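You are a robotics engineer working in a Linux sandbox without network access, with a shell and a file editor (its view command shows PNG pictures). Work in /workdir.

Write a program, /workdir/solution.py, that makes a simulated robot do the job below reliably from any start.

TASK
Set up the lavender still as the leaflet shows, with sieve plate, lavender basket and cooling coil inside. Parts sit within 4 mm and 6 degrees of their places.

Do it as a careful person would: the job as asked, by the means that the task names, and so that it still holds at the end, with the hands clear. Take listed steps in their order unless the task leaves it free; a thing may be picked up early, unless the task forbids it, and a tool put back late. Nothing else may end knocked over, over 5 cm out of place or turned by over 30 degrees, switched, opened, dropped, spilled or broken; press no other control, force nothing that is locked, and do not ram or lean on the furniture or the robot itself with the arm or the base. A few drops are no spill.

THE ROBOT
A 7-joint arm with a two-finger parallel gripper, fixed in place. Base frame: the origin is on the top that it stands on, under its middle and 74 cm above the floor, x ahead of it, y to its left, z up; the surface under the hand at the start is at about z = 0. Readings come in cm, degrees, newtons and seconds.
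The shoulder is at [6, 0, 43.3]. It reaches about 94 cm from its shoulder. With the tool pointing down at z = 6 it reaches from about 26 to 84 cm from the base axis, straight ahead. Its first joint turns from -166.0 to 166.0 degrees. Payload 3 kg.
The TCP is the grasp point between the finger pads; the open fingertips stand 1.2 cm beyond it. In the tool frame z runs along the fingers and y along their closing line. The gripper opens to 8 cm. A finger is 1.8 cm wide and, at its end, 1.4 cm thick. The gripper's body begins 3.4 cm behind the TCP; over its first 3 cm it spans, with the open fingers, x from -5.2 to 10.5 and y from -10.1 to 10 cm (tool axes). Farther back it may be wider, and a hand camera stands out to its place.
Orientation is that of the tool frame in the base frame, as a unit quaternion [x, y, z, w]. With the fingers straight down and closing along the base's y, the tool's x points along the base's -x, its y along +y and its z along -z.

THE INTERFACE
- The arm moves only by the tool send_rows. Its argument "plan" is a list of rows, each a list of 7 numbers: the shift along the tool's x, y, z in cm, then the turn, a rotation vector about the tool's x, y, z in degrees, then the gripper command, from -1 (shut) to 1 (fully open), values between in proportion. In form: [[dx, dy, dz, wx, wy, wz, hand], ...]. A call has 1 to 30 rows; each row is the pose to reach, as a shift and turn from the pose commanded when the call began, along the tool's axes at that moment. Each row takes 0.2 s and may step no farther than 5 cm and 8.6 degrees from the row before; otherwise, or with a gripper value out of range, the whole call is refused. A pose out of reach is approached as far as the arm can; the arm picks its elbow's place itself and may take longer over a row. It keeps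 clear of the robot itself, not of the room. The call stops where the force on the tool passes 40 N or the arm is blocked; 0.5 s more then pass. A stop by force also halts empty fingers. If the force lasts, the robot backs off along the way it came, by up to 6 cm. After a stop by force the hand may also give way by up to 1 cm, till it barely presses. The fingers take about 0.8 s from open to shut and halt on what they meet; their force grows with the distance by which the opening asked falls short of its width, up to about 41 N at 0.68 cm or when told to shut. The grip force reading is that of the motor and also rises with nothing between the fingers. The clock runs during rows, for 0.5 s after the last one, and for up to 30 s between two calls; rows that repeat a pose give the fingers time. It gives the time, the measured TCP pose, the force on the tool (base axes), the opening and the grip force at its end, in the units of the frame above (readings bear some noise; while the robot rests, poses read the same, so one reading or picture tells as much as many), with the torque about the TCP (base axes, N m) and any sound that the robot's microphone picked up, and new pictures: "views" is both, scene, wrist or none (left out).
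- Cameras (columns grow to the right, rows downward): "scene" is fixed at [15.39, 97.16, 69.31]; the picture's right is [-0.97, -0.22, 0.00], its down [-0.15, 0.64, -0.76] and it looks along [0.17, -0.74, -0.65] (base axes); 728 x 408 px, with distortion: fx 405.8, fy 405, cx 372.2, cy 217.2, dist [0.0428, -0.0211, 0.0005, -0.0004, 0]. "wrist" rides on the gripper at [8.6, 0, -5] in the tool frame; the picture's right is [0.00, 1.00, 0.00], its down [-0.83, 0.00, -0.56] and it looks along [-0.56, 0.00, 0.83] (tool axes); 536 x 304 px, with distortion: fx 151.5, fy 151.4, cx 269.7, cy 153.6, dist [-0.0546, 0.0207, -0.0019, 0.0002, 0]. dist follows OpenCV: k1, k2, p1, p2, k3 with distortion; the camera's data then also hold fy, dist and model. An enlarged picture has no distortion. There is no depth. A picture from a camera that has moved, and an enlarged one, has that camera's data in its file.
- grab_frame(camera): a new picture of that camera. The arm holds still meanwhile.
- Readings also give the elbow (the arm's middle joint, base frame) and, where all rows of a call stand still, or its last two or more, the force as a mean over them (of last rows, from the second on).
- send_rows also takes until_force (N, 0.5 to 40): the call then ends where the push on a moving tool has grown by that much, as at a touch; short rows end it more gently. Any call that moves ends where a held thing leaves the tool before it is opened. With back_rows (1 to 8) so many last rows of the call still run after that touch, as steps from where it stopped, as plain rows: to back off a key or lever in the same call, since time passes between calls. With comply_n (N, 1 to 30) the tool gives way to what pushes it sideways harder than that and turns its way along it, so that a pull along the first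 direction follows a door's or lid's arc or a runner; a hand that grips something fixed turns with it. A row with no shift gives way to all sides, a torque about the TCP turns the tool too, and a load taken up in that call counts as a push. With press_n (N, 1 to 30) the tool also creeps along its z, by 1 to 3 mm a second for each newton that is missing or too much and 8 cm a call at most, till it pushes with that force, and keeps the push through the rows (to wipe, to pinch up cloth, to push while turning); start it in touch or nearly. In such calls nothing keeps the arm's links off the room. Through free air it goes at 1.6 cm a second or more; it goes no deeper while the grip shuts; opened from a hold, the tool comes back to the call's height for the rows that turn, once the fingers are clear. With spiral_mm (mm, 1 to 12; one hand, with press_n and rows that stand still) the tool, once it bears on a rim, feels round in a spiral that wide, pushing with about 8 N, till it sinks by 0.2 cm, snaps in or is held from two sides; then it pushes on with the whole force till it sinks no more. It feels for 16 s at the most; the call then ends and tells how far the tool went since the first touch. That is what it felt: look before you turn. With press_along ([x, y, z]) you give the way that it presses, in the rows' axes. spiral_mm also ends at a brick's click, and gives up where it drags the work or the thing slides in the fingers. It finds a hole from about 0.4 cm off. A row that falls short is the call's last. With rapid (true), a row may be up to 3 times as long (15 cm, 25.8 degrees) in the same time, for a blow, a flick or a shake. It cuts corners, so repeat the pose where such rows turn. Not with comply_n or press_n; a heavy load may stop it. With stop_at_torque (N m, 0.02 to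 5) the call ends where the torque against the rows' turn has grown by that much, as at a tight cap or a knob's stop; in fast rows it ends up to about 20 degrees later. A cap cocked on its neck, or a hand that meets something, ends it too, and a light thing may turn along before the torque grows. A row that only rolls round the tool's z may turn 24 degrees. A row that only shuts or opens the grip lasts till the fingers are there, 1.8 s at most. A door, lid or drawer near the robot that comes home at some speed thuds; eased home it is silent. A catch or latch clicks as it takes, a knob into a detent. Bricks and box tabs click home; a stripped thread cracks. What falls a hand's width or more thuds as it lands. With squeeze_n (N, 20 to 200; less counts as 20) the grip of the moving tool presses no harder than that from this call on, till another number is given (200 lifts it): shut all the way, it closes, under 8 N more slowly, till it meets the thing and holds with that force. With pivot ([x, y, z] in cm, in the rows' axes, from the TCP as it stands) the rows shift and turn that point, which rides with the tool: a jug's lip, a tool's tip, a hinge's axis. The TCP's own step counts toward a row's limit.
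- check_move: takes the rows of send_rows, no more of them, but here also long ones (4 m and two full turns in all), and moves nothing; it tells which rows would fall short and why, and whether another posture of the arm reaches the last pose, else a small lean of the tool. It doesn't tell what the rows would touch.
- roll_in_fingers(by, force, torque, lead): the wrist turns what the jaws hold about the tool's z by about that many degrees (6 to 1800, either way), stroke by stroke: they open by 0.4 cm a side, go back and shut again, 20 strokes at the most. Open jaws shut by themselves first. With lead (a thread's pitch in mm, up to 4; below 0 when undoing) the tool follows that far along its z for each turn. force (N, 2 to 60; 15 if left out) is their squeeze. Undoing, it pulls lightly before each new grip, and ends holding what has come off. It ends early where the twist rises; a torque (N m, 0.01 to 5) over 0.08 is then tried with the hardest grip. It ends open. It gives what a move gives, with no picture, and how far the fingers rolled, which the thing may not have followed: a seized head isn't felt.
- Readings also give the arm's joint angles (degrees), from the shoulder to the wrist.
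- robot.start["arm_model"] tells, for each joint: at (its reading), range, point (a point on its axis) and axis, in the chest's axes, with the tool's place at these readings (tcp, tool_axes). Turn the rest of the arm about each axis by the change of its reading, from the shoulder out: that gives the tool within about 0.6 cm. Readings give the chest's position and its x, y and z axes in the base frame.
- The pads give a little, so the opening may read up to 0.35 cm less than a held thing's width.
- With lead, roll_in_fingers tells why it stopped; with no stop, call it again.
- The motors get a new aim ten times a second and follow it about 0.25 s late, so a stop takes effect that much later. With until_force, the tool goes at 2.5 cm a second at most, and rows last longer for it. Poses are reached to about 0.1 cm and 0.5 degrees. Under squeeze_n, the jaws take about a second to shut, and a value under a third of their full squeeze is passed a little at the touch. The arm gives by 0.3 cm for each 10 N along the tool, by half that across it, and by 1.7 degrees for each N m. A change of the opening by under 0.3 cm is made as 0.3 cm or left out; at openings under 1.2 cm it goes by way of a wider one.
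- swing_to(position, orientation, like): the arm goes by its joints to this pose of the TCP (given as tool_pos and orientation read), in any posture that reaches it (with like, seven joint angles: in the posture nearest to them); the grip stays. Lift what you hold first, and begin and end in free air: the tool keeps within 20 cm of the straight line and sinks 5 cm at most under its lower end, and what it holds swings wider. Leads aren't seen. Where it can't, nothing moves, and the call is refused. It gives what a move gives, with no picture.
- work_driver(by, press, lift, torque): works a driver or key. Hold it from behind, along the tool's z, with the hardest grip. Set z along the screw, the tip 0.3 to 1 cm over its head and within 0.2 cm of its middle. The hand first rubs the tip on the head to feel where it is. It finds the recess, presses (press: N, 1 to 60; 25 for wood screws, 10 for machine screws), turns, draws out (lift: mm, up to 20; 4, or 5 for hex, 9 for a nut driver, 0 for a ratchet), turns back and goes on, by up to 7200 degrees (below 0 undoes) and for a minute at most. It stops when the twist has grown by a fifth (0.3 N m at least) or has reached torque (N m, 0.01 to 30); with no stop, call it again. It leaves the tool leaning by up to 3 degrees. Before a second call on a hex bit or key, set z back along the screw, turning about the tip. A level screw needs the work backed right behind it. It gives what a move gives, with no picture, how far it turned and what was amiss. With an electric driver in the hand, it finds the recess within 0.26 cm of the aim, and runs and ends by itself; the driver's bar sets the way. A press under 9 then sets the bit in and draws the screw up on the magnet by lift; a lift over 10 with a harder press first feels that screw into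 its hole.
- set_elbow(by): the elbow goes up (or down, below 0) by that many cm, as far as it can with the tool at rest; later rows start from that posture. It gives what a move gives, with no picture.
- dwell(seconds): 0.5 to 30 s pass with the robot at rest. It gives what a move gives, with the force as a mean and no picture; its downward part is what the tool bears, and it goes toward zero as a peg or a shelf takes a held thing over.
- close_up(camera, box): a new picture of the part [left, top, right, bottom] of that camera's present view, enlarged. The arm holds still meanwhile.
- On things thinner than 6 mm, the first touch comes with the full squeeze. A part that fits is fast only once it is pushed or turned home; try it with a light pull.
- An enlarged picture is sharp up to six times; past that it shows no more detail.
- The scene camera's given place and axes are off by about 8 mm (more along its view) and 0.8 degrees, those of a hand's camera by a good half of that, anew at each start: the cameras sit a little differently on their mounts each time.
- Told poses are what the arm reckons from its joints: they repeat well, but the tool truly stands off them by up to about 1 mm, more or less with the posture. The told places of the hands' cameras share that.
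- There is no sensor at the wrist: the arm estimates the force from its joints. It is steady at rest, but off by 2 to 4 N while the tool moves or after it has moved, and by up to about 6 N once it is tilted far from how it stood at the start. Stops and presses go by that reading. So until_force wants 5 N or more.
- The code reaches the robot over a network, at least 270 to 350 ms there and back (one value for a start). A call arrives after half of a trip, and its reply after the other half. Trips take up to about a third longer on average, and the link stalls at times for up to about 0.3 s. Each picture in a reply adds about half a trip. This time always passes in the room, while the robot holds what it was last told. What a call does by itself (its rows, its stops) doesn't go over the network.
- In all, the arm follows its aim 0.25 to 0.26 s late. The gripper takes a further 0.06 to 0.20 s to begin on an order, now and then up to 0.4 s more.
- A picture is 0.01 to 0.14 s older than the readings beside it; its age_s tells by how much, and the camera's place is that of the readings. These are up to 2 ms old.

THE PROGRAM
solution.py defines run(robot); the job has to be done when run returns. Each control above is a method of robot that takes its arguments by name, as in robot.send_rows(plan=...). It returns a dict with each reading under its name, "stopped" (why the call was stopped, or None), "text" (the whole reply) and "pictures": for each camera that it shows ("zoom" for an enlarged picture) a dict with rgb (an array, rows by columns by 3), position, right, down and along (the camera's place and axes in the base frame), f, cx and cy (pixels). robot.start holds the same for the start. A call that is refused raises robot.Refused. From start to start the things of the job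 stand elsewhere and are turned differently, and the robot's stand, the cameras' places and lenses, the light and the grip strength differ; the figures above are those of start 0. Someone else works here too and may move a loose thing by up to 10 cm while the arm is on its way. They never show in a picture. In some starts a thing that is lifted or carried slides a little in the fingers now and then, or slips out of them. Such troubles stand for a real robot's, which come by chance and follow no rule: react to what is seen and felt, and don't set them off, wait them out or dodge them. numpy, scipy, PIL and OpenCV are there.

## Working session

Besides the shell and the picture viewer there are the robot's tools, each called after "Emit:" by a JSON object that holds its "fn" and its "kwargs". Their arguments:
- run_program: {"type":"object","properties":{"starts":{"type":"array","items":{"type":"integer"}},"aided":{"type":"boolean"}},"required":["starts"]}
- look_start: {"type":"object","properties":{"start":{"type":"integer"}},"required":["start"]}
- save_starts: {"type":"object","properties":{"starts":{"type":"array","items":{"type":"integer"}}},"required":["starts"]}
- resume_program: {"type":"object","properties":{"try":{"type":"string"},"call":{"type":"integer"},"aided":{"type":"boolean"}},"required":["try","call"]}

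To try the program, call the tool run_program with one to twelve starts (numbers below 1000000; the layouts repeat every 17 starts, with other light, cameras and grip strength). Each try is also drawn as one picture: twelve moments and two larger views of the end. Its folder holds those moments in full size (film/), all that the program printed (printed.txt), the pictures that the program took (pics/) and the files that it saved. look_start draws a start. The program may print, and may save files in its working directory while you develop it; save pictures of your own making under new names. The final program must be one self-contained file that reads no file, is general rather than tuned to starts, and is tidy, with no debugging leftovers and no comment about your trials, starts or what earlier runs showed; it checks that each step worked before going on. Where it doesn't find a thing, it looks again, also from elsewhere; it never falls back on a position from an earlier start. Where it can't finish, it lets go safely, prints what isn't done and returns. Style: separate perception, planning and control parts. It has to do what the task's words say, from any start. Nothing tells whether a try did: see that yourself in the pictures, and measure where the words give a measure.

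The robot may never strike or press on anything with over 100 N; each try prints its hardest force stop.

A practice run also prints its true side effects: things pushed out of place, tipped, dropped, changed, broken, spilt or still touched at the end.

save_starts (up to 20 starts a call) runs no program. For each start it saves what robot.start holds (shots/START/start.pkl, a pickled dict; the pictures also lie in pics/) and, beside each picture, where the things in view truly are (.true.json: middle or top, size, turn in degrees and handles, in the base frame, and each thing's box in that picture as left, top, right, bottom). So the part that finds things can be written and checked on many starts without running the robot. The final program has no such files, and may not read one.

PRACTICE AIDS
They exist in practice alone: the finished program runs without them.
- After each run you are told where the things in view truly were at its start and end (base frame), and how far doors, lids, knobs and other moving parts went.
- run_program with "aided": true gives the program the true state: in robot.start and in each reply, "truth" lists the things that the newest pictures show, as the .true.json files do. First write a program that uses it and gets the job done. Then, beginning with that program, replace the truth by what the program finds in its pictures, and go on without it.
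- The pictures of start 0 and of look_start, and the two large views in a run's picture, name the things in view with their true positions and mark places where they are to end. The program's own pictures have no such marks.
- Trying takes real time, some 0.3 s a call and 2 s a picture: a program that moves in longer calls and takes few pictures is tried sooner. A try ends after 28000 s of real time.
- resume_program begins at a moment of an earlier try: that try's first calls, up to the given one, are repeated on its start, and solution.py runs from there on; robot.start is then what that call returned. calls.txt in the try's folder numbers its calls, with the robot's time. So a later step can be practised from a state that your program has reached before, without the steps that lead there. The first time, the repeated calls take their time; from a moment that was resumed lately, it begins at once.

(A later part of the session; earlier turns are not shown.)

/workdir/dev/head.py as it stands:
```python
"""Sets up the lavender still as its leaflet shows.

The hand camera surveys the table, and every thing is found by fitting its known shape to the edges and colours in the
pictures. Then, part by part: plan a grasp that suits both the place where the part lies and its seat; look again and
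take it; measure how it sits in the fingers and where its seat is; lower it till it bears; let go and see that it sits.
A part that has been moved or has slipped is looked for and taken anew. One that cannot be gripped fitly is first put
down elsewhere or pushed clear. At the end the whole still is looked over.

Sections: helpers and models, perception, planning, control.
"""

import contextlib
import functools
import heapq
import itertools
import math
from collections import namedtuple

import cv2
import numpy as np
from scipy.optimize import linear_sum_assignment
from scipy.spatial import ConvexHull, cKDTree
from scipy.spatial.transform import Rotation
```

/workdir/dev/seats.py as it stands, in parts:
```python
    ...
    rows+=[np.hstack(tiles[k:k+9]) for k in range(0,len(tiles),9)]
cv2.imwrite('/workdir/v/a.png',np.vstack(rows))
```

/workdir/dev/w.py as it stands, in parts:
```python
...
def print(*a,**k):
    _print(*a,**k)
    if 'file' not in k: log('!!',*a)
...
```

View /workdir/runs/040_start216/film.png

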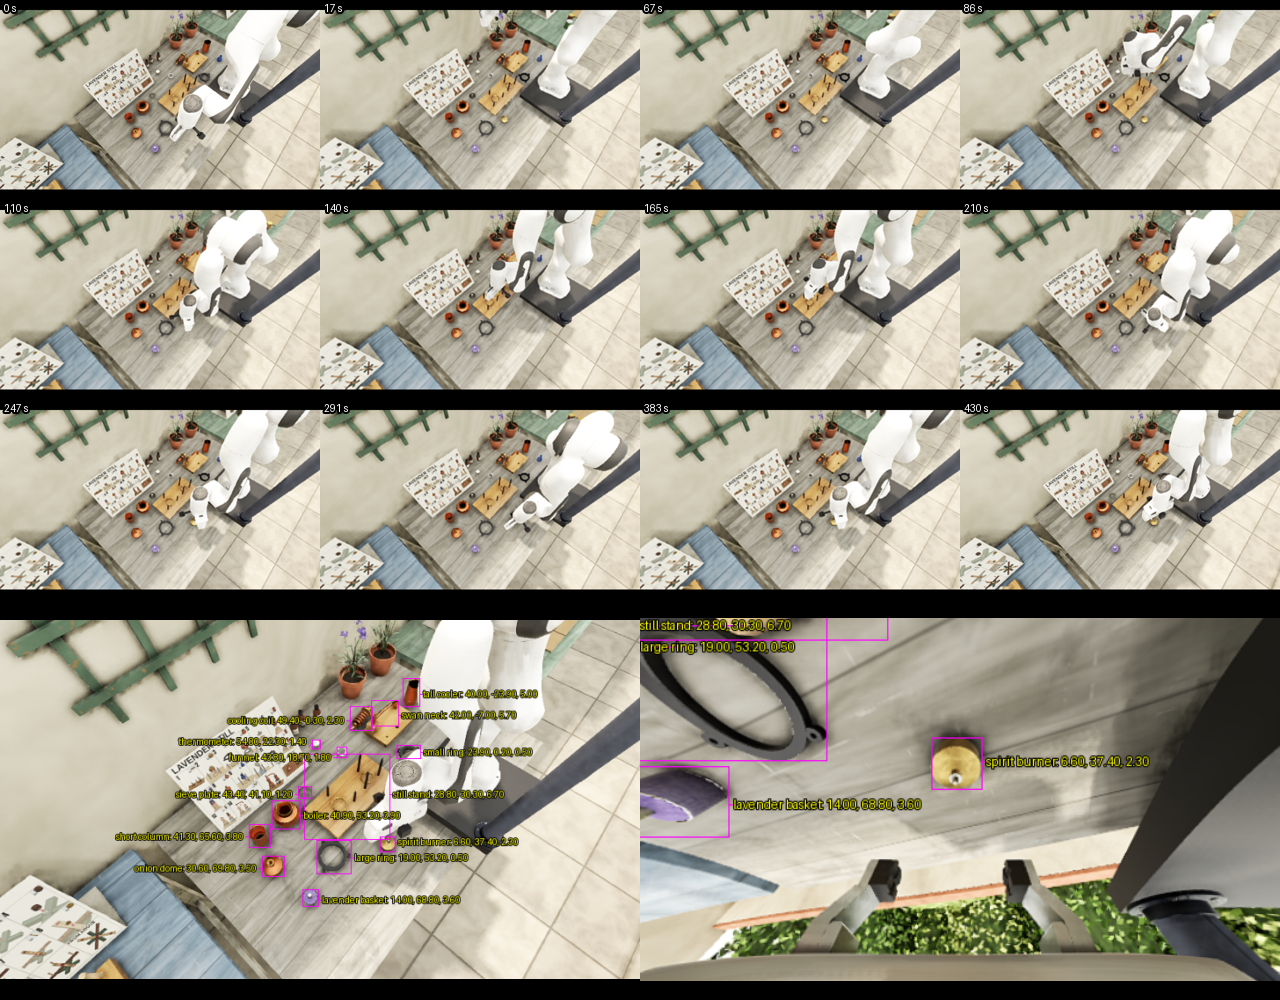

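```bash
cd /workdir && ls runs/040_start216/pics | head -80; cat dev/w.py; cat build.sh; cat dev/p6.py
```

```text
000_scene.json
000_scene.png
000_wrist.json
000_wrist.png
004_zoom.json
004_zoom.png
005_zoom.json
005_zoom.png
007_zoom.json
007_zoom.png
010_zoom.json
010_zoom.png
011_zoom.json
011_zoom.png
013_zoom.json
013_zoom.png
016_zoom.json
016_zoom.png
017_zoom.json
017_zoom.png
019_zoom.json
019_zoom.png
022_zoom.json
022_zoom.png
023_zoom.json
023_zoom.png
025_zoom.json
025_zoom.png
028_zoom.json
028_zoom.png
029_zoom.json
029_zoom.png
031_zoom.json
031_zoom.png
034_zoom.json
034_zoom.png
035_zoom.json
035_zoom.png
042_zoom.json
042_zoom.png
046_zoom.json
046_zoom.png
048_zoom.json
048_zoom.png
052_zoom.json
052_zoom.png
056_zoom.json
056_zoom.png
057_zoom.json
057_zoom.png
061_zoom.json
061_zoom.png
068_zoom.json
068_zoom.png
072_zoom.json
072_zoom.png
077_zoom.json
077_zoom.png
081_zoom.json
081_zoom.png
082_zoom.json
082_zoom.png
089_zoom.json
089_zoom.png
091_zoom.json
091_zoom.png
097_zoom.json
097_zoom.png
099_zoom.json
099_zoom.png
100_zoom.json
100_zoom.png
106_zoom.json
106_zoom.png
110_zoom.json
110_zoom.png
111_zoom.json
111_zoom.png
116_zoom.json
116_zoom.png
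# ---------------- development wrapper: logs only ----------------
import pickle, time, traceback, os
np.set_printoptions(precision=2,suppress=True,linewidth=200)
LOGF=open('log.txt','w'); VIEWS=[]; T0=time.time()
def log(*a): print('%4d %4.0fs'%(PX.n,time.time()-T0),*a,file=LOGF,flush=True)
class Proxy:
    def __init__(s,r,start): s.r=r; s.start=start; s.Refused=r.Refused; s.n=0; s.truth={}; s.last=[]; s.force=None
    def __getattr__(s,name):
        f=getattr(s.r,name)
        def call(**k):
            s.n+=1
            try: rep=f(**k)
            except s.r.Refused as e: log('REFUSED',name,str(e)[:30],A.arm.joints.round(),np.round(k.get('like',0))); raise
            s.force=rep.get('force',s.force)
            if rep.get('truth'):
                s.last=rep['truth']
                for t in rep['truth']: s.truth[t['name']]=t
            if rep.get('stopped'): log('  stop',name,str(rep['stopped']).replace('the force on the tool changed by as much as was asked','touch')[:60 if 'as was asked' not in str(rep['stopped']) else 26],rep.get('force'),rep.get('tool_pos'))
            for line in rep['text'].split('\n'):
                if line.startswith(('sound','heard')) : log('  ',line[:100])
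            if name=='check_move' and 'every row' not in rep['text']: log('  check',rep['text'][:200])
            return rep
        return call
def err(t):
    c=[u for u in PX.last if u['name'].endswith(t.name)]
    if not c or t.pose is None: return '-'
    P=apply(t.pose,t.kind.body.corners); m=t.middle if abs(t.pose[2,2])<.99 or t.kind.period else (P.min(0)+P.max(0))/2
    u=min(c,key=lambda u:np.linalg.norm(m-u['centre']))
    return 'err%s tilt %.1f/%s'%((m-u['centre']).round(2),angle_between(t.pose[:3,2],UP),u['tilt'])+(' yaw%.1f'%wrap(heading(t.pose[:3,0])-u['yaw'],t.kind.period) if t.kind.period else '')
def hook(cls,name,after=None,before=None):
    f=getattr(cls,name)
    def g(self,*a,**k):
        if before: before(self,*a,**k)
        t=time.time(); r=f(self,*a,**k)
        if after: after(self,r,time.time()-t,*a,**k)
        return r
    setattr(cls,name,g)
def snap(sc): return [(t.name,None if t.pose is None else t.pose.copy(),t.seated) for t in [sc.stand,*sc.parts,*sc.others]]
def on_tile(e,v,dt,*a,**k):
    if VIEWS: VIEWS[-1].setdefault('after',snap(A.scene))
    VIEWS.append(dict(n=PX.n,png=cv2.imencode('.png',v.rgb)[1],told=v.told,f=v.f,centre=v.centre,tool=v.tool,opening=e.arm.opening,mount=e.optics.mount,gain=e.optics.gain,before=snap(A.scene),truth=PX.last,joints=e.arm.joints))
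hook(Eyes,'tile',on_tile)
FITS=[]
hook(Search,'fitted',lambda s,r,dt,*a,**k: FITS.append(int(100*r.score)))
def on_refit(sc,r,dt,views,t,*a):
    VIEWS[-1].setdefault('refit',[]).append((t.name,t.pose.copy(),r))
    if len(views)<4: log('    refit',t.name,'s%.2f'%r,err(t))
hook(Scene,'refit',on_refit)
hook(Scene,'touch_up',lambda sc,r,dt,v,t: log('    support',t.name,FITS[-1],err(t)))
hook(Scene,'move',None,lambda sc,t,p: log('  MOVED',t.name,'from',t.middle,'to',apply(p,t.kind.body.middle)))
hook(Scene,'examine',lambda sc,r,dt,v,t: (VIEWS[-1].update(after=snap(sc)),log('  EXAMINE',t.name,r,len(v),'views best',max(FITS[-30:],default=0),t.middle,err(t),'%.0fs'%dt)),lambda *a: FITS.clear())
hook(Scene,'guesses',lambda sc,r,dt,v,t,c,rad: rad>10 and log('  GUESSES',t.name,rad,[('%.2f'%f.score,apply(f.pose,t.kind.body.middle).round().tolist()) for f in r[:3]],'%.0fs'%dt))
hook(Arm,'feel_in',lambda a,r,dt,f: log('  FEEL',a.tool[:3,3]),lambda a,f: log('  feel from',a.tool[:3,3]))
hook(Scene,'sits',lambda sc,r,dt,v,t: (VIEWS[-1].update(after=snap(sc)),log('  sits' if r else '  NOT SITS',FITS[-3:],err(t),'rel',t.pose[:3,3]-sc.seat_of(t)[:3,3])))
hook(Scene,'follow',lambda sc,r,dt,v,t,*a: log('  FOLLOW',t.name,r,t.middle,err(t),'%.0fs'%dt))
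def on_obs(a,r,dt,part,sup=(),*x,**k):
    VIEWS[-1].update(after=snap(a.scene),held=part.name)
    d=inverse(a.intended.tool)@a.grasp.tool; e=''
    if sup or k:
        s=part.kind.spun(a.scene.seat_of(part),part.pose); e='toseat %s %.1f'%(part.pose[:3,3]-s[:3,3],gap(s,part.pose)[1])
    log('  held',FITS[:5],'shift',d[:3,3],vector_of(d[:3,:3]).round(1),err(part),e,'w%.2f'%a.arm.opening,'F',PX.force)
hook(Assembler,'observe',on_obs,lambda *a,**k: FITS.clear())
def tilt_of(T): return angle_between(T[:3,2],-UP)
def on_plan(a,p,dt,part): log(' NOPLAN','%.0fs'%dt) if p is None else log(' plan',part.name,'c%.1f(%.1f %.1f)'%(p.cost,p.pick.cost,p.place.cost),'grasp',p.grasp.tool[:3,3],'w',p.grasp.width,'tilts %.0f %.0f'%(tilt_of(p.pick.pose@p.grasp.tool),tilt_of(p.place.pose@p.grasp.tool)),'open',p.pick.opening,p.place.opening,'depth',p.pick.depth,p.place.depth,'%.0fs'%dt)
hook(Assembler,'plan',on_plan)
hook(Planner,'nudge',lambda p,r,dt,*a: log(' NUDGE',r and (r.tool[:3,3],r.way,tilt_of(r.tool)),'%.0fs'%dt))
hook(Assembler,'insert',None,lambda a,part,v,s: log(' insert' if s else ' PARK',part.name,'c%.1f'%v.cost,v.pose[:3,3],'tilt %.0f'%tilt_of(v.pose@a.grasp.tool),v.joints.round()))
hook(Scout,'travel',lambda s,r,dt,j,*a: np.abs(s.arm.joints-j).max()>6 and log('  posture off',s.arm.joints-j))
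hook(Arm,'fingers',lambda a,r,dt,o,**k: not k and abs(a.opening-o)>0.1 and log('  OPENING asked %.2f got %.2f'%(o,a.opening)))
hook(Assembler,'leave',lambda a,r,dt,p,v: log('  left stayed/came',FITS[:2],'open %.2f'%v.opening),lambda *a: FITS.clear())
hook(Scout,'find',None,lambda s,p: log(' FIND',p.name))
def on_survey(s,r,dt):
    sc=s.scene; m=sc.optics.mount; PX.last=list(PX.truth.values())
    log('survey mount',m[:3,3],vector_of(m[:3,:3]),'missing',[t.name for t in sc.missing()])
    for t in sc.things(): log('    ',t.name,t.middle,err(t))
hook(Scout,'survey',on_survey)
def before_install(a,part):
    pickle.dump(dict(start=PX.start,table=a.scene.table,things=snap(a.scene),gain=a.scene.optics.gain,mount=a.scene.optics.mount,asked=a.arm.asked),open('state_%s.pkl'%part.name.replace(' ','_'),'wb'))
    log('=====',part.name)
hook(Assembler,'install',None,before_install)
_print=print
def print(*a,**k):
    _print(*a,**k)
    if 'file' not in k: log('!!',*a)
KINDS={k.name:k for k in (PARTS_BOARD,LEAFLET,PLANT,PHIAL,WALL)}
RESUME=None; UNTIL=None
try: exec(open('/workdir/dev/cfg.py').read())
except OSError: pass
_run=run; _init=Assembler.__init__
def init(self,robot):
    global A
    A=self; _init(self,robot)
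    if RESUME:
        sc=self.scene; sc.optics.gain,sc.optics.mount=S['gain'],S['mount']
        for n,p,seated in S['things']:
            if n in sc.named: sc.named[n].pose,sc.named[n].seated=p,seated
            else: sc.others.append(Thing(KINDS[n],p))
        sc.table=S['table']
        self.arm.read(robot.dwell(seconds=0.5)); self.arm.asked=S['asked']; self.scout.survey=lambda: None
    f=self.install
    def inst(part):
        if part.name==UNTIL: raise KeyboardInterrupt
        if not part.seated: f(part)
    self.install=inst
Assembler.__init__=init
def run(robot):
    global PX,S
    if RESUME: S=pickle.load(open(RESUME,'rb'))
    PX=Proxy(robot,S['start'] if RESUME else {k:v for k,v in robot.start.items()})
    try: _run(PX)
    except KeyboardInterrupt: pass
    except Exception: print(traceback.format_exc()[-900:])
    finally:
        if VIEWS: VIEWS[-1].setdefault('after',snap(A.scene))
        pickle.dump(VIEWS,open('views.pkl','wb'))
# practice only: let parts topple, to exercise the recovery
TOPPLE=globals().get('TOPPLE',{}); _place=Assembler.place; _done=set()
def place(self,part):
    import zlib
    rng=np.random.default_rng(zlib.crc32((os.path.basename(os.getcwd())+part.name).encode()))
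    if part.name not in _done and rng.uniform()<next((p for n,p in TOPPLE.items() if n in part.name),0):
        _done.add(part.name); P=self.scout.planner(part); k=part.kind; part.pose=self.arm.tool@inverse(self.grasp.tool)
        spots=[apply(g.pose,k.body.middle)*(1,1,0) for g in P.parking(k,[],part.pose,0)][::6][:2]
        for tilt in (rng.choice([60,80,100]),60,40,20):
            goals=[Goal(moved(p,s+UP*h),0.0) for h in (1,4,8) for s in spots for p in rng.permutation(k.attitudes(tilt*rng.choice([-1,1]),60))]
            v=P.placing(k,goals,self.grasp,12)
            if v:
                self.scout.travel(v.joints,part,load_of(k,self.grasp)); self.arm.slide(v.pose@self.grasp.tool,5,10.0)
                log('!! TOPPLE',part.name,tilt,v.pose[:3,3]); self.arm.open(min(self.grasp.width+3,8)); self.way_out=[moved(self.arm.tool,v.route.empty)]
                raise Slipped('toppled')
    return _place(self,part)
Assembler.place=place
#!/bin/bash
# build.sh [extra dev file]  -> solution.py
cd /workdir; { cat dev/head.py; for f in src/*.py $1; do cat $f; echo; echo; done; } | python3 -c "
import sys,re; s=sys.stdin.read(); s=re.sub(r'\n{4,}','\n\n\n',s).rstrip('\n')+'\n'; open('solution.py','w').write(s)"
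python3 -m py_compile solution.py && wc -l solution.py
"""p6.py layout.. : the whole job planned offline; prints what is out of the ordinary"""
from p1 import *
K=Kinematics(START)
def job(s,sc,verbose=False):
    q=np.array(START['joint angles'],float); out=[]; T0=time.time()
    class Sc:
        failed=[]
        def planner(s,*w): return Planner(K,sc.things(*w),sc.table,q)
    A=Assembler.__new__(Assembler); A.scene=sc; A.scout=Sc(); A.parked=[]
    for part in sc.parts:
        if part.seated: continue
        k=part.kind; seat=sc.seat_of(part); name=k.name.split()[-1]
        for step in range(5):
            plan=A.plan(part)
            if plan is None:
                push=A.scout.planner(part).nudge(k,part.pose); out.append(name+(' nudge%s t%.0f'%(push.way.round(1),tilt_of(push.tool)) if push else ' NOWAY'))
                if not push: break
                part.pose=push.outcome; continue
            v=A.scout.planner(part).placing(k,[Goal(seat,k.depth)],plan.grasp); ok=v is not None
            if not ok: v=A.scout.planner(part).placing(k,A.parking(A.scout.planner(part),part),plan.grasp); A.parked.append(part)
            if v is None: out.append(name+' NOPARK'); break
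            if not ok or plan.cost>16 or plan.pick.opening-plan.grasp.width<.7 and plan.pick.opening<8 or verbose: out.append('%s %s c%.0f gap%.1f'%(name,'seat' if ok else 'park',plan.cost,plan.pick.opening-plan.grasp.width))
            part.pose=v.pose; q=v.joints
            if ok: break
        else: out.append(name+' NOEND')
        part.pose=seat; part.seated=True
    print(s,'%.0fs'%(time.time()-T0),' | '.join(out),flush=True)
if __name__=='__main__':
    for s in map(int,sys.argv[1:]): job(s,world(s))
```

```bash
cd /workdir && ls runs/040_start216/pics | grep png | sed -n 18,45p | tr '\n' ' '; cat runs/040_start216/pics/072_zoom.json; cat mont.py; cat src/g_scene.py
```

```text
034_zoom.png 035_zoom.png 042_zoom.png 046_zoom.png 048_zoom.png 052_zoom.png 056_zoom.png 057_zoom.png 061_zoom.png 068_zoom.png 072_zoom.png 077_zoom.png 081_zoom.png 082_zoom.png 089_zoom.png 091_zoom.png 097_zoom.png 099_zoom.png 100_zoom.png 106_zoom.png 110_zoom.png 111_zoom.png 116_zoom.png 120_zoom.png 121_zoom.png 126_zoom.png 130_zoom.png 135_zoom.png {"position": [36.64, 32.39, 17.39], "right": [-0.0181, -0.9999, -0.0006], "down": [-0.8252, 0.0146, 0.5647], "along": [-0.5646, 0.0107, -0.8253], "f": 219.0, "cx": 285.0, "cy": 86.4, "age_s": 0.023}import pickle, numpy as np, cv2, sys
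def load(s): return pickle.load(open(f'shots/{s}/start.pkl','rb'))
for cam in ['scene','wrist']:
    ims=[]
    for s in range(17):
        im=load(s)['pictures'][cam]['rgb'][:,:,::-1].copy()
        cv2.putText(im,str(s),(5,25),0,0.9,(0,0,255),2)
        ims.append(im)
    ims.append(np.zeros_like(ims[0]))
    if cam=='scene':
        for k in range(3):
            cv2.imwrite(f'v/{cam}{k}.png',np.vstack([np.hstack(ims[k*6+i*2:k*6+i*2+2]) for i in range(3)]))
    else:
        for k in range(2):
            cv2.imwrite(f'v/{cam}{k}.png',np.vstack([np.hstack(ims[k*9+i*3:k*9+i*3+3]) for i in range(3)]))
# ======================================================================
# Perception: what stands where on the table
# ======================================================================

class Optics:
    """What is learnt about the hand camera: the colour balance, and how it truly sits on its mount."""

    def __init__(self):
        self.gain, self.mount = np.ones(3), np.eye(4)

    def balance(self, views):
        """Take the commonest colour near the robot, the table's, for a neutral grey."""
        ground = np.array([level(a) * r for a in range(-70, 71, 2) for r in range(22, 56, 2)])
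        colours = []
        for view in views:
            pixels = view.pixels(ground)
            column, row = pixels[view.within(pixels)].astype(int).T
            colours.append(view.rgb[row, column].astype(float))
        colours = np.concatenate(colours)
        self.gain = TABLE_GREY / np.median(colours[np.ptp(colours, axis=1) < 0.25 * colours.max(axis=1)], axis=0)

    def calibrate(self, views, stand, screens):
        """Fit the mount and the stand's pose together."""
        sights = [(view, screens_before(view, stand.middle, STAND.body.reach, screens))
                  for view in views if view.shows(stand.middle, 12)]

        def sightings(values):
            mount, pose = self.mount @ nudged(np.eye(4), values[6:]), nudged(stand.pose, values[:6])
            return [(view, view.told @ mount, STAND.body, pose, hiding) for view, hiding in sights]

        values, _ = fit_edges(sightings, [*RESTING, *[0.5] * 3, *[0.4] * 3], (16, 10, 6, 4, 3, 2))
        self.mount, stand.pose = self.mount @ nudged(np.eye(4), values[6:]), nudged(stand.pose, values[:6])


class Scene:
    """The stand, the parts and the other things, as last seen."""

    def __init__(self, optics):
        self.optics, self.stand, self.others = optics, Thing(STAND), []
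        self.parts = [Thing(kind) for kind in PARTS]
        self.table = None  # the sides of a piece of the floor plan that is known to be table
        self.matches = []  # the finds of small things in the survey, true or false
        self.named = {thing.name: thing for thing in [self.stand, *self.parts]}

    def things(self, *without):
        return [t for t in [self.stand, *self.parts, *self.others] if t.pose is not None and t not in without]

    def search(self, views, *without):
        return Search(views, self.things(*without))

    def hunt(self, views, *without):
        """A search for things whose place is not known, which is harder to convince."""
        return Search(views, self.things(*without), all_round_support)

    def missing(self):
        return [thing for thing in [self.stand, *self.parts] if thing.pose is None]

    def unseated(self):
        return [part for part in self.parts if not part.seated]

    def bears(self, thing):
        """Whether a seated part stands on the thing."""
        return any(part.seated and thing in self.supports(part) for part in self.parts)

    def has(self, kind):
        return any(thing.kind is kind for thing in self.others)

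    def loose_near(self, part, radius):
        """The other things round a part that somebody might have moved."""
        return [thing for thing in self.things(part) if not thing.seated and thing.kind not in (LEAFLET, WALL)
                and np.linalg.norm((thing.middle - part.middle)[:2]) < radius]

    def riders(self, thing):
        """The parts that stand on a board."""
        return [part for part in self.things(thing) if part.kind.on and ground_under(part.middle, [thing])]

    def move(self, thing, pose):
        for part in self.riders(thing):
            part.pose = pose @ inverse(thing.pose) @ part.pose
        thing.pose = pose

    def holes_for(self, kind):
        return [t.pose @ kind.stowed for t in self.others if t.kind is PARTS_BOARD and kind.stowed is not None]

    def supports(self, part):
        """The things that a seated part stands on."""
        return [self.named[name] for name in (part.kind.on, *(["cooling coil"] if part.name == "swan neck" else []))]

    def seat_of(self, part):
        """Where the part belongs, going by the things that it stands on."""
        first, *second = self.supports(part)
        seat = first.pose @ part.kind.seat
        if second:
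            high, low = apply(first.pose, SOCKETS[0]), apply(second[0].pose, SOCKETS[1])
            seat = frame([*(high + low)[:2] / 2, seat[2, 3]]) @ turn(z=heading(low - high)) @ shift(-NECK_SPAN / 2)
        return seat

    def depth_of(self, part):
        """How far the part has to rise to come out of the seat or the hole that it is in."""
        places = [(hole, HOLE_DEPTH) for hole in self.holes_for(part.kind)] + [(self.seat_of(part), part.kind.depth)]
        return max([depth for pose, depth in places if np.linalg.norm(part.middle - apply(pose, part.kind.body.middle))
                    < 1.5 + depth / 2] + [0.0])

    def refit(self, views, thing):
        """Take the thing's pose from the views if they bear it out; gives their rating."""
        search = self.search(views, thing)
        find = search.either_end(search.again(thing.kind, thing.pose, slack_at_rest(thing.pose)))
        if find.score > PLAUSIBLE:
            thing.pose = find.pose
        return find.score

    def touch_up(self, views, thing):
        """Correct the pose of a thing that has not moved; tells whether the views show it."""
        find = self.search(views, thing).fitted(thing.kind, thing.pose, SEATED)
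        if find.score > FAINT:
            thing.pose = find.pose
        return find.score > FAINT

    def refresh(self, views, things):
        """Check those of the things that are well in view, and follow any that has left its place."""
        for thing in things:
            search = self.search(views, thing)
            if search.share_in_view(thing.kind, thing.pose) > 0.6:
                find = search.again(thing.kind, thing.pose, slack_at_rest(thing.pose))
                if find.score < FAINT:
                    self.follow(views, thing)
                elif find.score > CONVINCING and not thing.kind.alike(thing.pose, find.pose, 0.3, 3):
                    self.move(thing, find.pose)

    def follow(self, views, thing):
        """Look for a thing round the place where it was; tells whether it is found."""
        for guess in self.guesses(views, thing, thing.middle, 14.0)[:1]:
            if guess.score > telling(thing.kind):
                self.move(thing, guess.pose)
                return True
        return False

    def guesses(self, views, thing, centre, radius):
        """Where the thing may be at rest within `radius` of a point, the likeliest first."""
        kind = thing.kind
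        search = self.hunt(views, thing, *self.riders(thing))
        finds = [find for height in ((0, BOARD_TOP) if kind.on else (0,))
                 for find in search.candidates(kind, (0, *kind.rests), (*centre[:2], height), radius, 5)]
        return ranked(finds + [search.again(kind, hole, RESTING) for hole in self.holes_for(kind)])

    def sits(self, views, part):
        """Whether the views show the part in its seat; if so, it counts as seated."""
        search, kind = self.search(views, part), part.kind
        seat = kind.spun(self.seat_of(part), part.pose)
        find = simplest_of([search.fitted(kind, seat, RESTING), search.again(kind, seat, LOOSE)], 0.75)
        off = middle_of(find) - apply(seat, kind.body.middle)
        part.seated = find.score > PLAUSIBLE - 0.05 and abs(off[2]) < 0.3 and kind.alike(seat, find.pose, 0.5, 4)
        if part.seated:
            part.pose = frame([*find.pose[:2, 3], seat[2, 3]]) @ turn(z=heading(find.pose[:3, 0]))
        return part.seated

    def examine(self, views, part):
        """Find a part, however it lies, in close views of its place; tells whether it is there."""
        search, kind = self.hunt(views, part), part.kind
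        if self.depth_of(part) == kind.depth and self.sits(views, part):
            return True
        rest = search.again(kind, part.pose, slack_at_rest(part.pose))
        rest = best_of([rest, *self.guesses(views, part, part.middle, 5)])
        rest = best_of([rest, *self.guesses(views, part, middle_of(rest), 5)])
        finds = [rest, search.again(kind, rest.pose, LOOSE), search.again(kind, part.pose, LOOSE)]
        if best_of(finds).score < telling(kind) + FAINT:
            points = [part.middle, middle_of(rest)][:2 if rest.score > 0.1 else 1]
            finds += [search.tumbled(kind, point + UP) for point in points]
        find = search.either_end(simplest_of(finds, 0.8))
        if find.score < telling(kind) or search.intrudes(find):
            return False
        part.pose = find.pose
        return True

    def survey(self, views):
        """Find the things in views from above."""
        if self.stand.pose is None:
            self.stand.pose = next((f.pose for f in self.search(views).candidates(STAND, (0,), radius=70, count=2)
                                    if f.score > 0.2), None)
            if self.stand.pose is None:
                return
            self.optics.calibrate(views, self.stand, self.search(views, self.stand).screens)
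        self.find_parts_board(views)
        self.find_leaflet(views)
        self.find_small_things(views)
        self.mark_table()

    def mark_table(self):
        """The table reaches at least from the robot's foot to every thing of the job."""
        spots = [thing.middle for thing in self.things() if thing.kind not in (WALL, PLANT, PHIAL)] + [np.zeros(3)]
        self.table = ConvexHull([(spot + 3 * level(a))[:2] for spot in spots for a in range(0, 360, 45)]).equations

    def find_parts_board(self, views):
        """The swan neck stands in this board, and tells it from other boards."""
        neck, search = self.named["swan neck"], self.search(views)
        if neck.pose is None:
            pairs = [(board, search.fitted(neck.kind, board.pose @ neck.kind.stowed, RESTING / 2))
                     for find in search.candidates(PARTS_BOARD, (0,)) for half_turn in (0, 180)
                     for board in [search.fitted(PARTS_BOARD, nudged(find.pose, (0, 0, 0, 0, 0, half_turn),
                                                                     PARTS_BOARD.body.middle), RESTING)]]
            for board, found in sorted(pairs, key=lambda pair: -pair[0].score - pair[1].score)[:1]:
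                if min(board.score, found.score) > PLAUSIBLE:
                    neck.pose = found.pose
                    self.others.append(Thing(PARTS_BOARD, board.pose))

    def find_leaflet(self, views):
        if not self.has(LEAFLET):
            for find in self.search(views).facing_robot(LEAFLET, 100)[:1]:
                if find.score > CONVINCING:
                    self.others += [Thing(LEAFLET, find.pose), Thing(WALL, find.pose)]

    def find_small_things(self, views):
        """Share the table out anew among all the matches so far; parts may also lie on their sides."""
        kinds = [kind for kind in PARTS if kind.name != "swan neck"]
        self.others = [thing for thing in self.others if thing.kind not in (PLANT, PHIAL)]
        for kind in kinds:
            self.named[kind.name].pose = None
        search, finds = self.search(views), self.matches
        finds += [find for kind in kinds for find in search.candidates(kind, (0,))]
        finds += [search.fitted(kind, pose, RESTING / 2) for kind in kinds for pose in self.holes_for(kind)]
        finds += [find for kind in (PLANT, PHIAL) for find in search.candidates(kind, (0,), radius=112, count=5)]
        sure = assigned(finds, CONVINCING)
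        search = Search(views, self.things() + sure)
        for kind in kinds:
            if not any(find.kind is kind for find in sure):
                finds += search.candidates(kind, kind.rests)
        for find in assigned(finds, PLAUSIBLE):
            if find.kind.on:
                self.named[find.kind.name].pose = find.pose
            else:
                self.others.append(Thing(find.kind, find.pose))


def assigned(finds, least):
    """One find for each spot of the table, and one at most for each part, such that together they rate the highest.

    Parts that look alike are thus told apart even where one of them fits the other's picture better than its own."""
    spots, claims = [], {}
    for find in ranked([find for find in finds if find.score > least]):
        spot = next((k for k, other in enumerate(spots) if overlap(find, other)), len(spots))
        if spot == len(spots):
            spots.append(find)
        claims.setdefault((spot, PARTS.index(find.kind) if find.kind.on else len(PARTS) + spot), find)
    worth = np.zeros((len(spots), len(PARTS) + len(spots)))
    for claim, find in claims.items():
        worth[claim] = find.score ** 2
    return [claims[claim] for claim in zip(*linear_sum_assignment(worth, maximize=True)) if claim in claims]
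```

```bash
cd /workdir && cat > solution.py <<'EOF'
def run(robot):
    s=robot.start
    print(s.get('text'))
    print({k:v for k,v in s.items() if k not in('pictures','arm_model','text','truth')})
    for t in s.get('truth') or []: print(t['name'],t['centre'],t.get('yaw'))
    r=robot.grab_frame(camera='wrist')
    for t in r.get('truth') or []: print(t['name'],t['centre'],t.get('yaw'))
    r=robot.grab_frame(camera='scene')
EOF
python3 - <<'EOF'
import cv2,numpy as np
ims=[]
for n in (46,48,52,56,57,61,68,72,77,81,82,89):
    im=cv2.imread('/workdir/runs/040_start216/pics/%03d_zoom.png'%n)
    h,w=im.shape[:2]; s=min(420/w,260/h); im=cv2.resize(im,None,fx=s,fy=s,interpolation=cv2.INTER_AREA)
    c=np.zeros((260,420,3),np.uint8); c[:im.shape[0],:im.shape[1]]=im; cv2.putText(c,str(n),(5,20),0,.7,(0,0,255),2); ims.append(c)
cv2.imwrite('/workdir/v/a.png',np.vstack([np.hstack(ims[i:i+3]) for i in range(0,12,3)]))
EOF
```

```text
(no output)
```

Emit:
{"fn": "resume_program", "kwargs": {"try": "040_start216", "call": 61, "aided": true}}

```text
start 216: the program ran to its end; ended at 121 s after 2 calls; force stops 0; side effects: still burner is still touched; picture: runs/041_start216/film.png
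truly, at the start (base frame, cm): still stand middle [27.6, 25.4, 6.7], turned -91.0 degrees; spirit burner middle [12.7, 40.3, 2.3], turned 157.0 degrees; large ring middle [19.0, 53.2, 0.5], turned -106.0 degrees; boiler middle [40.9, 53.2, 3.9], turned -46.0 degrees; sieve plate middle [43.4, 41.1, 1.2], turned 173.0 degrees; short column middle [41.3, 65.6, 3.8], turned 93.0 degrees; lavender basket middle [14.0, 68.8, 3.6], turned -129.0 degrees; onion dome middle [30.6, 69.8, 3.5], turned 155.0 degrees; blue flask middle [24.4, -23.1, 2.6], turned 45.0 degrees; funnel middle [43.8, 18.7, 1.8], turned 5.0 degrees; small ring middle [23.9, 0.2, 0.5], turned -73.0 degrees; tall cooler middle [40.0, -23.9, 5.0], turned 49.0 degrees; cooling coil middle [49.4, -0.3, 2.3], turned 4.0 degrees; swan neck middle [42.0, -7.0, 5.7], turned -90.0 degrees; thermometer middle [54.8, 22.3, 1.4], turned 128.0 degrees
truly, at the end (base frame, cm): still stand middle [28.8, 30.3, 6.7], turned -91.0 degrees; spirit burner middle [28.0, 32.2, 11.6], turned 105.0 degrees; large ring middle [19.0, 53.2, 0.5], turned -106.0 degrees; boiler middle [40.9, 53.2, 3.9], turned -46.0 degrees; sieve plate middle [43.4, 41.1, 1.2], turned 173.0 degrees; short column middle [41.3, 65.6, 3.8], turned 93.0 degrees; lavender basket middle [14.0, 68.8, 3.6], turned -129.0 degrees; onion dome middle [30.6, 69.8, 3.5], turned 155.0 degrees; blue flask middle [24.4, -23.1, 2.6], turned 45.0 degrees; funnel middle [43.8, 18.7, 1.8], turned 5.0 degrees; small ring middle [23.9, 0.2, 0.5], turned -73.0 degrees; cooling coil middle [49.4, -0.3, 2.3], turned 4.0 degrees; swan neck middle [42.0, -7.0, 5.7], turned -90.0 degrees; thermometer middle [54.8, 22.3, 1.4], turned 128.0 degrees; leaflet middle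 [61.0, 51.8, 13.3], turned -93.0 degrees; oil phial middle [66.5, 23.0, 4.0], turned -84.0 degrees
clock: 120.3
tool_pos: [27.92, 32.19, 11.16]
orientation: [1.0, -0.011, 0.001, 0.001]
force: [0.5, -0.3, 0.1]
wrist_torque: [-0.08, 0.02, 0.18]
gripper_width: 4.91
grip_force: 32.9
joint angles: [56.0, 21.7, -0.3, 154.4, -0.4, 4.0, -122.5]
elbow: [16.81, 16.01, 69.6]
joints allow a turn about the tool's z of: [290.0, -130.0]
chest position: [0.0, 0.0, 43.31]
chest axes: [[1.0, 0.0, 0.0], [0.0, 1.0, 0.0], [0.0, 0.0, 1.0]]
stopped in row 4: the force on the tool changed by as much as was asked; the commanded pose now lies on the row's line, as far along as the tool got
{'stopped': "stopped in row 4: the force on the tool changed by as much as was asked; the commanded pose now lies on the row's line, as far along as the tool got", 'clock': 120.3, 'tool_pos': [27.92, 32.19, 11.16], 'orientation': [1.0, -0.011, 0.001, 0.001], 'force': [0.5, -0.3, 0.1], 'wrist_torque': [-0.08, 0.02, 0.18], 'gripper_width': 4.91, 'grip_force': 32.9, 'joint angles': [56.0, 21.7, -0.3, 154.4, -0.4, 4.0, -122.5], 'elbow': [16.81, 16.01, 69.6], "joints allow a turn about the tool's z of": [290.0, -130.0], 'chest position': [0.0, 0.0, 43.31], 'chest axes': [[1.0, 0.0, 0.0], [0.0, 1.0, 0.0], [0.0, 0.0, 1.0]], 'stopped in row 4': "the force on the tool changed by as much as was asked; the commanded pose now lies on the row's line, as far along as the tool got"}
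still stand [28.8, 30.3, 6.7] -91.0
spirit burner [28.0, 32.2, 11.6] 105.0
large ring [19.0, 53.2, 0.5] -106.0
boiler [40.9, 53.2, 3.9] -46.0
sieve plate [43.4, 41.1, 1.2] 173.0
short column [41.3, 65.6, 3.8] 93.0
lavender basket [14.0, 68.8, 3.6] -129.0
onion dome [30.6, 69.8, 3.5] 155.0
blue flask [24.4, -23.1, 2.6] 45.0
funnel [43.8, 18.7, 1.8] 5.0
small ring [23.9, 0.2, 0.5] -73.0
tall cooler [40.0, -23.9, 5.0] 49.0
cooling coil [49.4, -0.3, 2.3] 4.0
swan neck [42.0, -7.0, 5.7] -90.0
thermometer [54.8, 22.3, 1.4] 128.0
leaflet [61.0, 51.8, 13.3] -93.0
still stand [28.8, 30.3, 6.7] -91.0
spirit burner [28.0, 32.2, 11.6] 105.0
large ring [19.0, 53.2, 0.5] -106.0
boiler [40.9, 53.2, 3.9] -46.0
sieve plate [43.4, 41.1, 1.2] 173.0
short column [41.3, 65.6, 3.8] 93.0
lavender basket [14.0, 68.8, 3.6] -129.0
onion dome [30.6, 69.8, 3.5] 155.0
blue flask [24.4, -23.1, 2.6] 45.0
funnel [43.8, 18.7, 1.8] 5.0
small ring [23.9, 0.2, 0.5] -73.0
tall cooler [40.0, -23.9, 5.0] 49.0
cooling coil [49.4, -0.3, 2.3] 4.0
swan neck [42.0, -7.0, 5.7] -90.0
thermometer [54.8, 22.3, 1.4] 128.0
leaflet [61.0, 51.8, 13.3] -93.0
```

View /workdir/v/a.png

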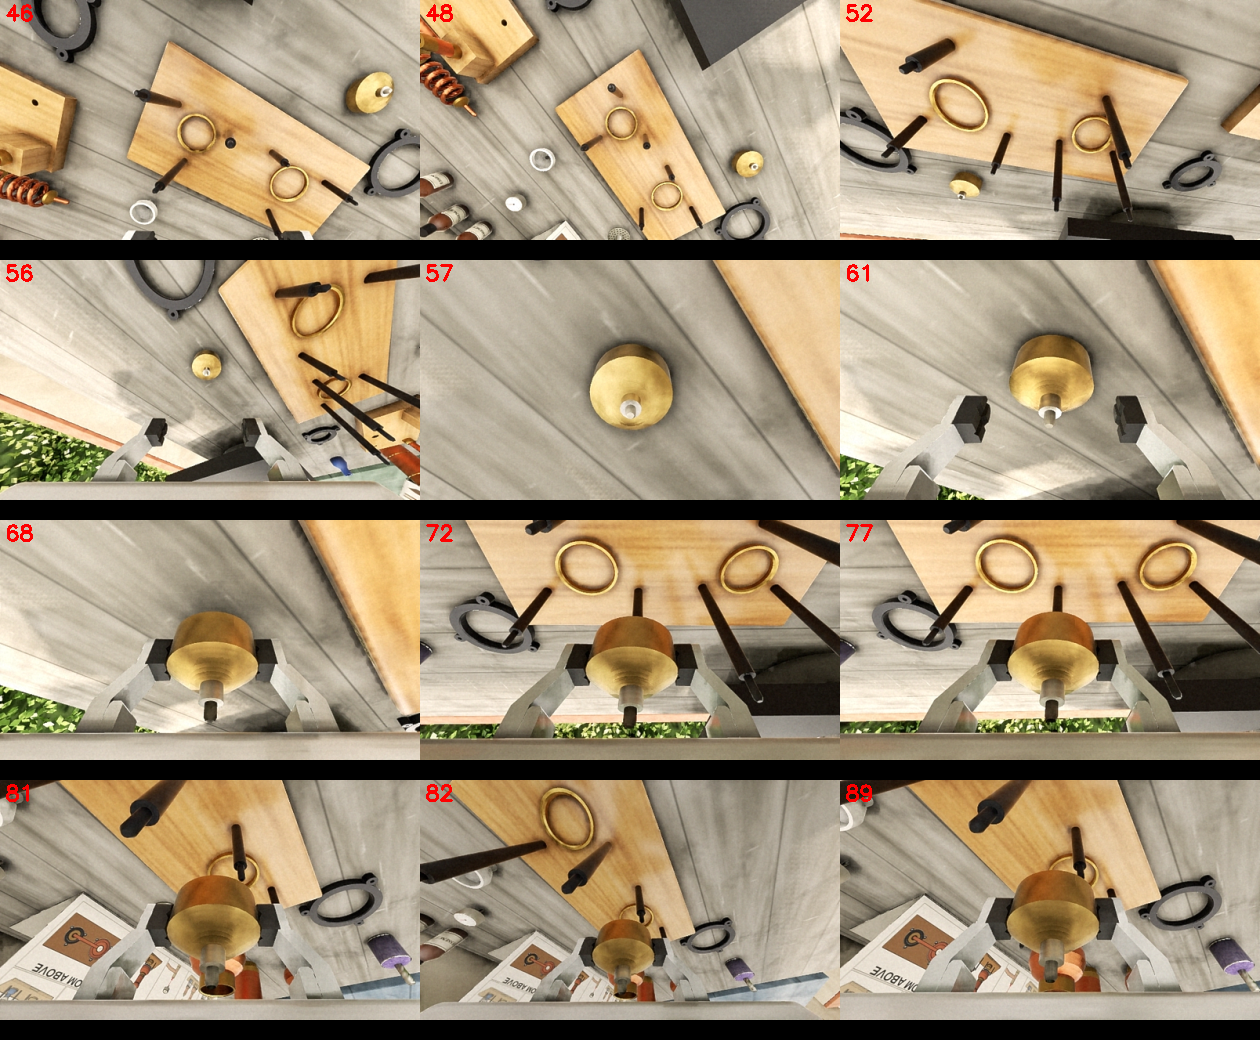

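```bash
cd /workdir && ./build.sh && cmp solution.py dev/final_b.py
grep -h MOVED runs/0[2-3]*/log.txt | wc -l; grep MOVED runs/0[1-3]*/log.txt | python3 -c "
import sys,re,numpy as np
for l in sys.stdin:
    m=re.findall(r'\[([^\]]*)\]',l)
    a,b=[np.array(x.split(),float) for x in m[:2]]
    d=np.linalg.norm(a-b)
    if d>1.5: print(l.strip()[:130],'%.1f'%d)
"
```

```text
2618 solution.py
71
runs/022_start1/log.txt: 286  430s   MOVED funnel from [-45.   -29.56   2.  ] to [-34.4  -14.26   1.45] 18.6
runs/022_start1/log.txt: 290  438s   MOVED funnel from [-34.4  -14.26   1.45] to [-24.11   2.64   2.  ] 19.8
runs/023_start2/log.txt: 216  375s   MOVED onion dome from [ 6.02 63.28  3.5 ] to [14.98 60.82  3.5 ] 9.3
runs/024_start11/log.txt: 105  178s   MOVED boiler from [38.81 54.95  3.9 ] to [39.88 46.98  3.9 ] 8.0
runs/024_start12/log.txt:  84  137s   MOVED large ring from [18.28 53.74  0.5 ] to [ 9.2  54.34  0.5 ] 9.1
runs/024_start6/log.txt: 316  482s   MOVED onion dome from [37.5  41.76  3.78] to [37.98 36.36  2.81] 5.5
runs/026_start25/log.txt: 230  479s   MOVED spirit burner from [ 21.99 -39.83   4.08] to [ 19.61 -46.96   2.5 ] 7.7
runs/026_start25/log.txt: 302  682s   MOVED spirit burner from [ 22.22 -40.04   4.08] to [ 19.11 -47.78   2.5 ] 8.5
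runs/026_start25/log.txt: 307  694s   MOVED spirit burner from [ 19.11 -47.78   2.5 ] to [ 21.39 -39.9    4.7 ] 8.5
runs/026_start25/log.txt: 313  708s   MOVED spirit burner from [ 21.39 -39.9    4.7 ] to [ 16.37 -23.28   4.7 ] 17.4
runs/026_start25/log.txt: 317  718s   MOVED spirit burner from [ 16.37 -23.28   4.7 ] to [ 16.65 -20.51   4.09] 2.9
runs/027_start26/log.txt: 220  381s   MOVED lavender basket from [37.08 11.43  3.55] to [30.75 10.69  3.55] 6.4
runs/027_start27/log.txt:  54  132s   MOVED spirit burner from [42.16 58.61  2.25] to [47.16 53.92  1.88] 6.9
runs/027_start34/log.txt:  47  138s   MOVED sieve plate from [ 5.34 42.54  1.2 ] to [ 4.44 37.03  1.25] 5.6
runs/027_start42/log.txt: 235  442s   MOVED lavender basket from [25.62 24.37  3.55] to [34.85 21.23  3.55] 9.7
runs/028_start21/log.txt: 111  398s   MOVED boiler from [41.46 19.36  3.9 ] to [45.05 26.81  3.9 ] 8.3
runs/028_start21/log.txt: 242  583s   MOVED oil phial from [67.28 -7.38  4.  ] to [73.11 -6.87  4.  ] 5.9
runs/028_start51/log.txt: 185  539s   MOVED short column from [44.46 43.43  3.75] to [44.15 50.12  3.75] 6.7
runs/031_start121/log.txt:  85  227s   MOVED large ring from [31.53 53.73  0.5 ] to [30.31 48.6   0.5 ] 5.3
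runs/031_start123/log.txt: 175  293s   MOVED short column from [40.22 36.01  3.75] to [44.02 32.07  3.75] 5.5
runs/031_start128/log.txt: 602 1152s   MOVED thermometer from [  0.12 -41.61   1.64] to [ -2.33 -53.68   1.13] 12.3
runs/031_start128/log.txt: 607 1159s   MOVED thermometer from [ -2.33 -53.68   1.13] to [ -2.92 -47.48   1.13] 6.2
runs/031_start128/log.txt: 611 1166s   MOVED thermometer from [ -2.92 -47.48   1.13] to [ -0.33 -50.99   1.13] 4.4
runs/031_start128/log.txt: 615 1178s   MOVED thermometer from [ -0.33 -50.99   1.13] to [ -4.07 -41.85   1.67] 9.9
runs/031_start128/log.txt: 619 1193s   MOVED thermometer from [ -4.07 -41.85   1.67] to [  2.57 -38.61   1.13] 7.4
runs/031_start128/log.txt: 623 1200s   MOVED thermometer from [  2.57 -38.61   1.13] to [ 14.32 -48.27   3.6 ] 15.4
runs/031_start128/log.txt: 627 1208s   MOVED thermometer from [ 14.32 -48.27   3.6 ] to [  2.57 -50.78   1.13] 12.3
runs/032_start145/log.txt:  60  228s   MOVED stand from [ 27.23 -12.35   6.7 ] to [23.01 -8.27  6.7 ] 5.9
runs/033_start157/log.txt: 141  237s   MOVED boiler from [41.41 19.32  3.9 ] to [41.76 26.64  3.9 ] 7.3
runs/034_start168/log.txt: 356  743s   MOVED tall cooler from [ 19.78 -29.13   5.  ] to [ 26.26 -32.61   5.  ] 7.4
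runs/034_start173/log.txt: 109  246s   MOVED boiler from [39.1  42.55  3.9 ] to [42.47 34.45  3.9 ] 8.8
```

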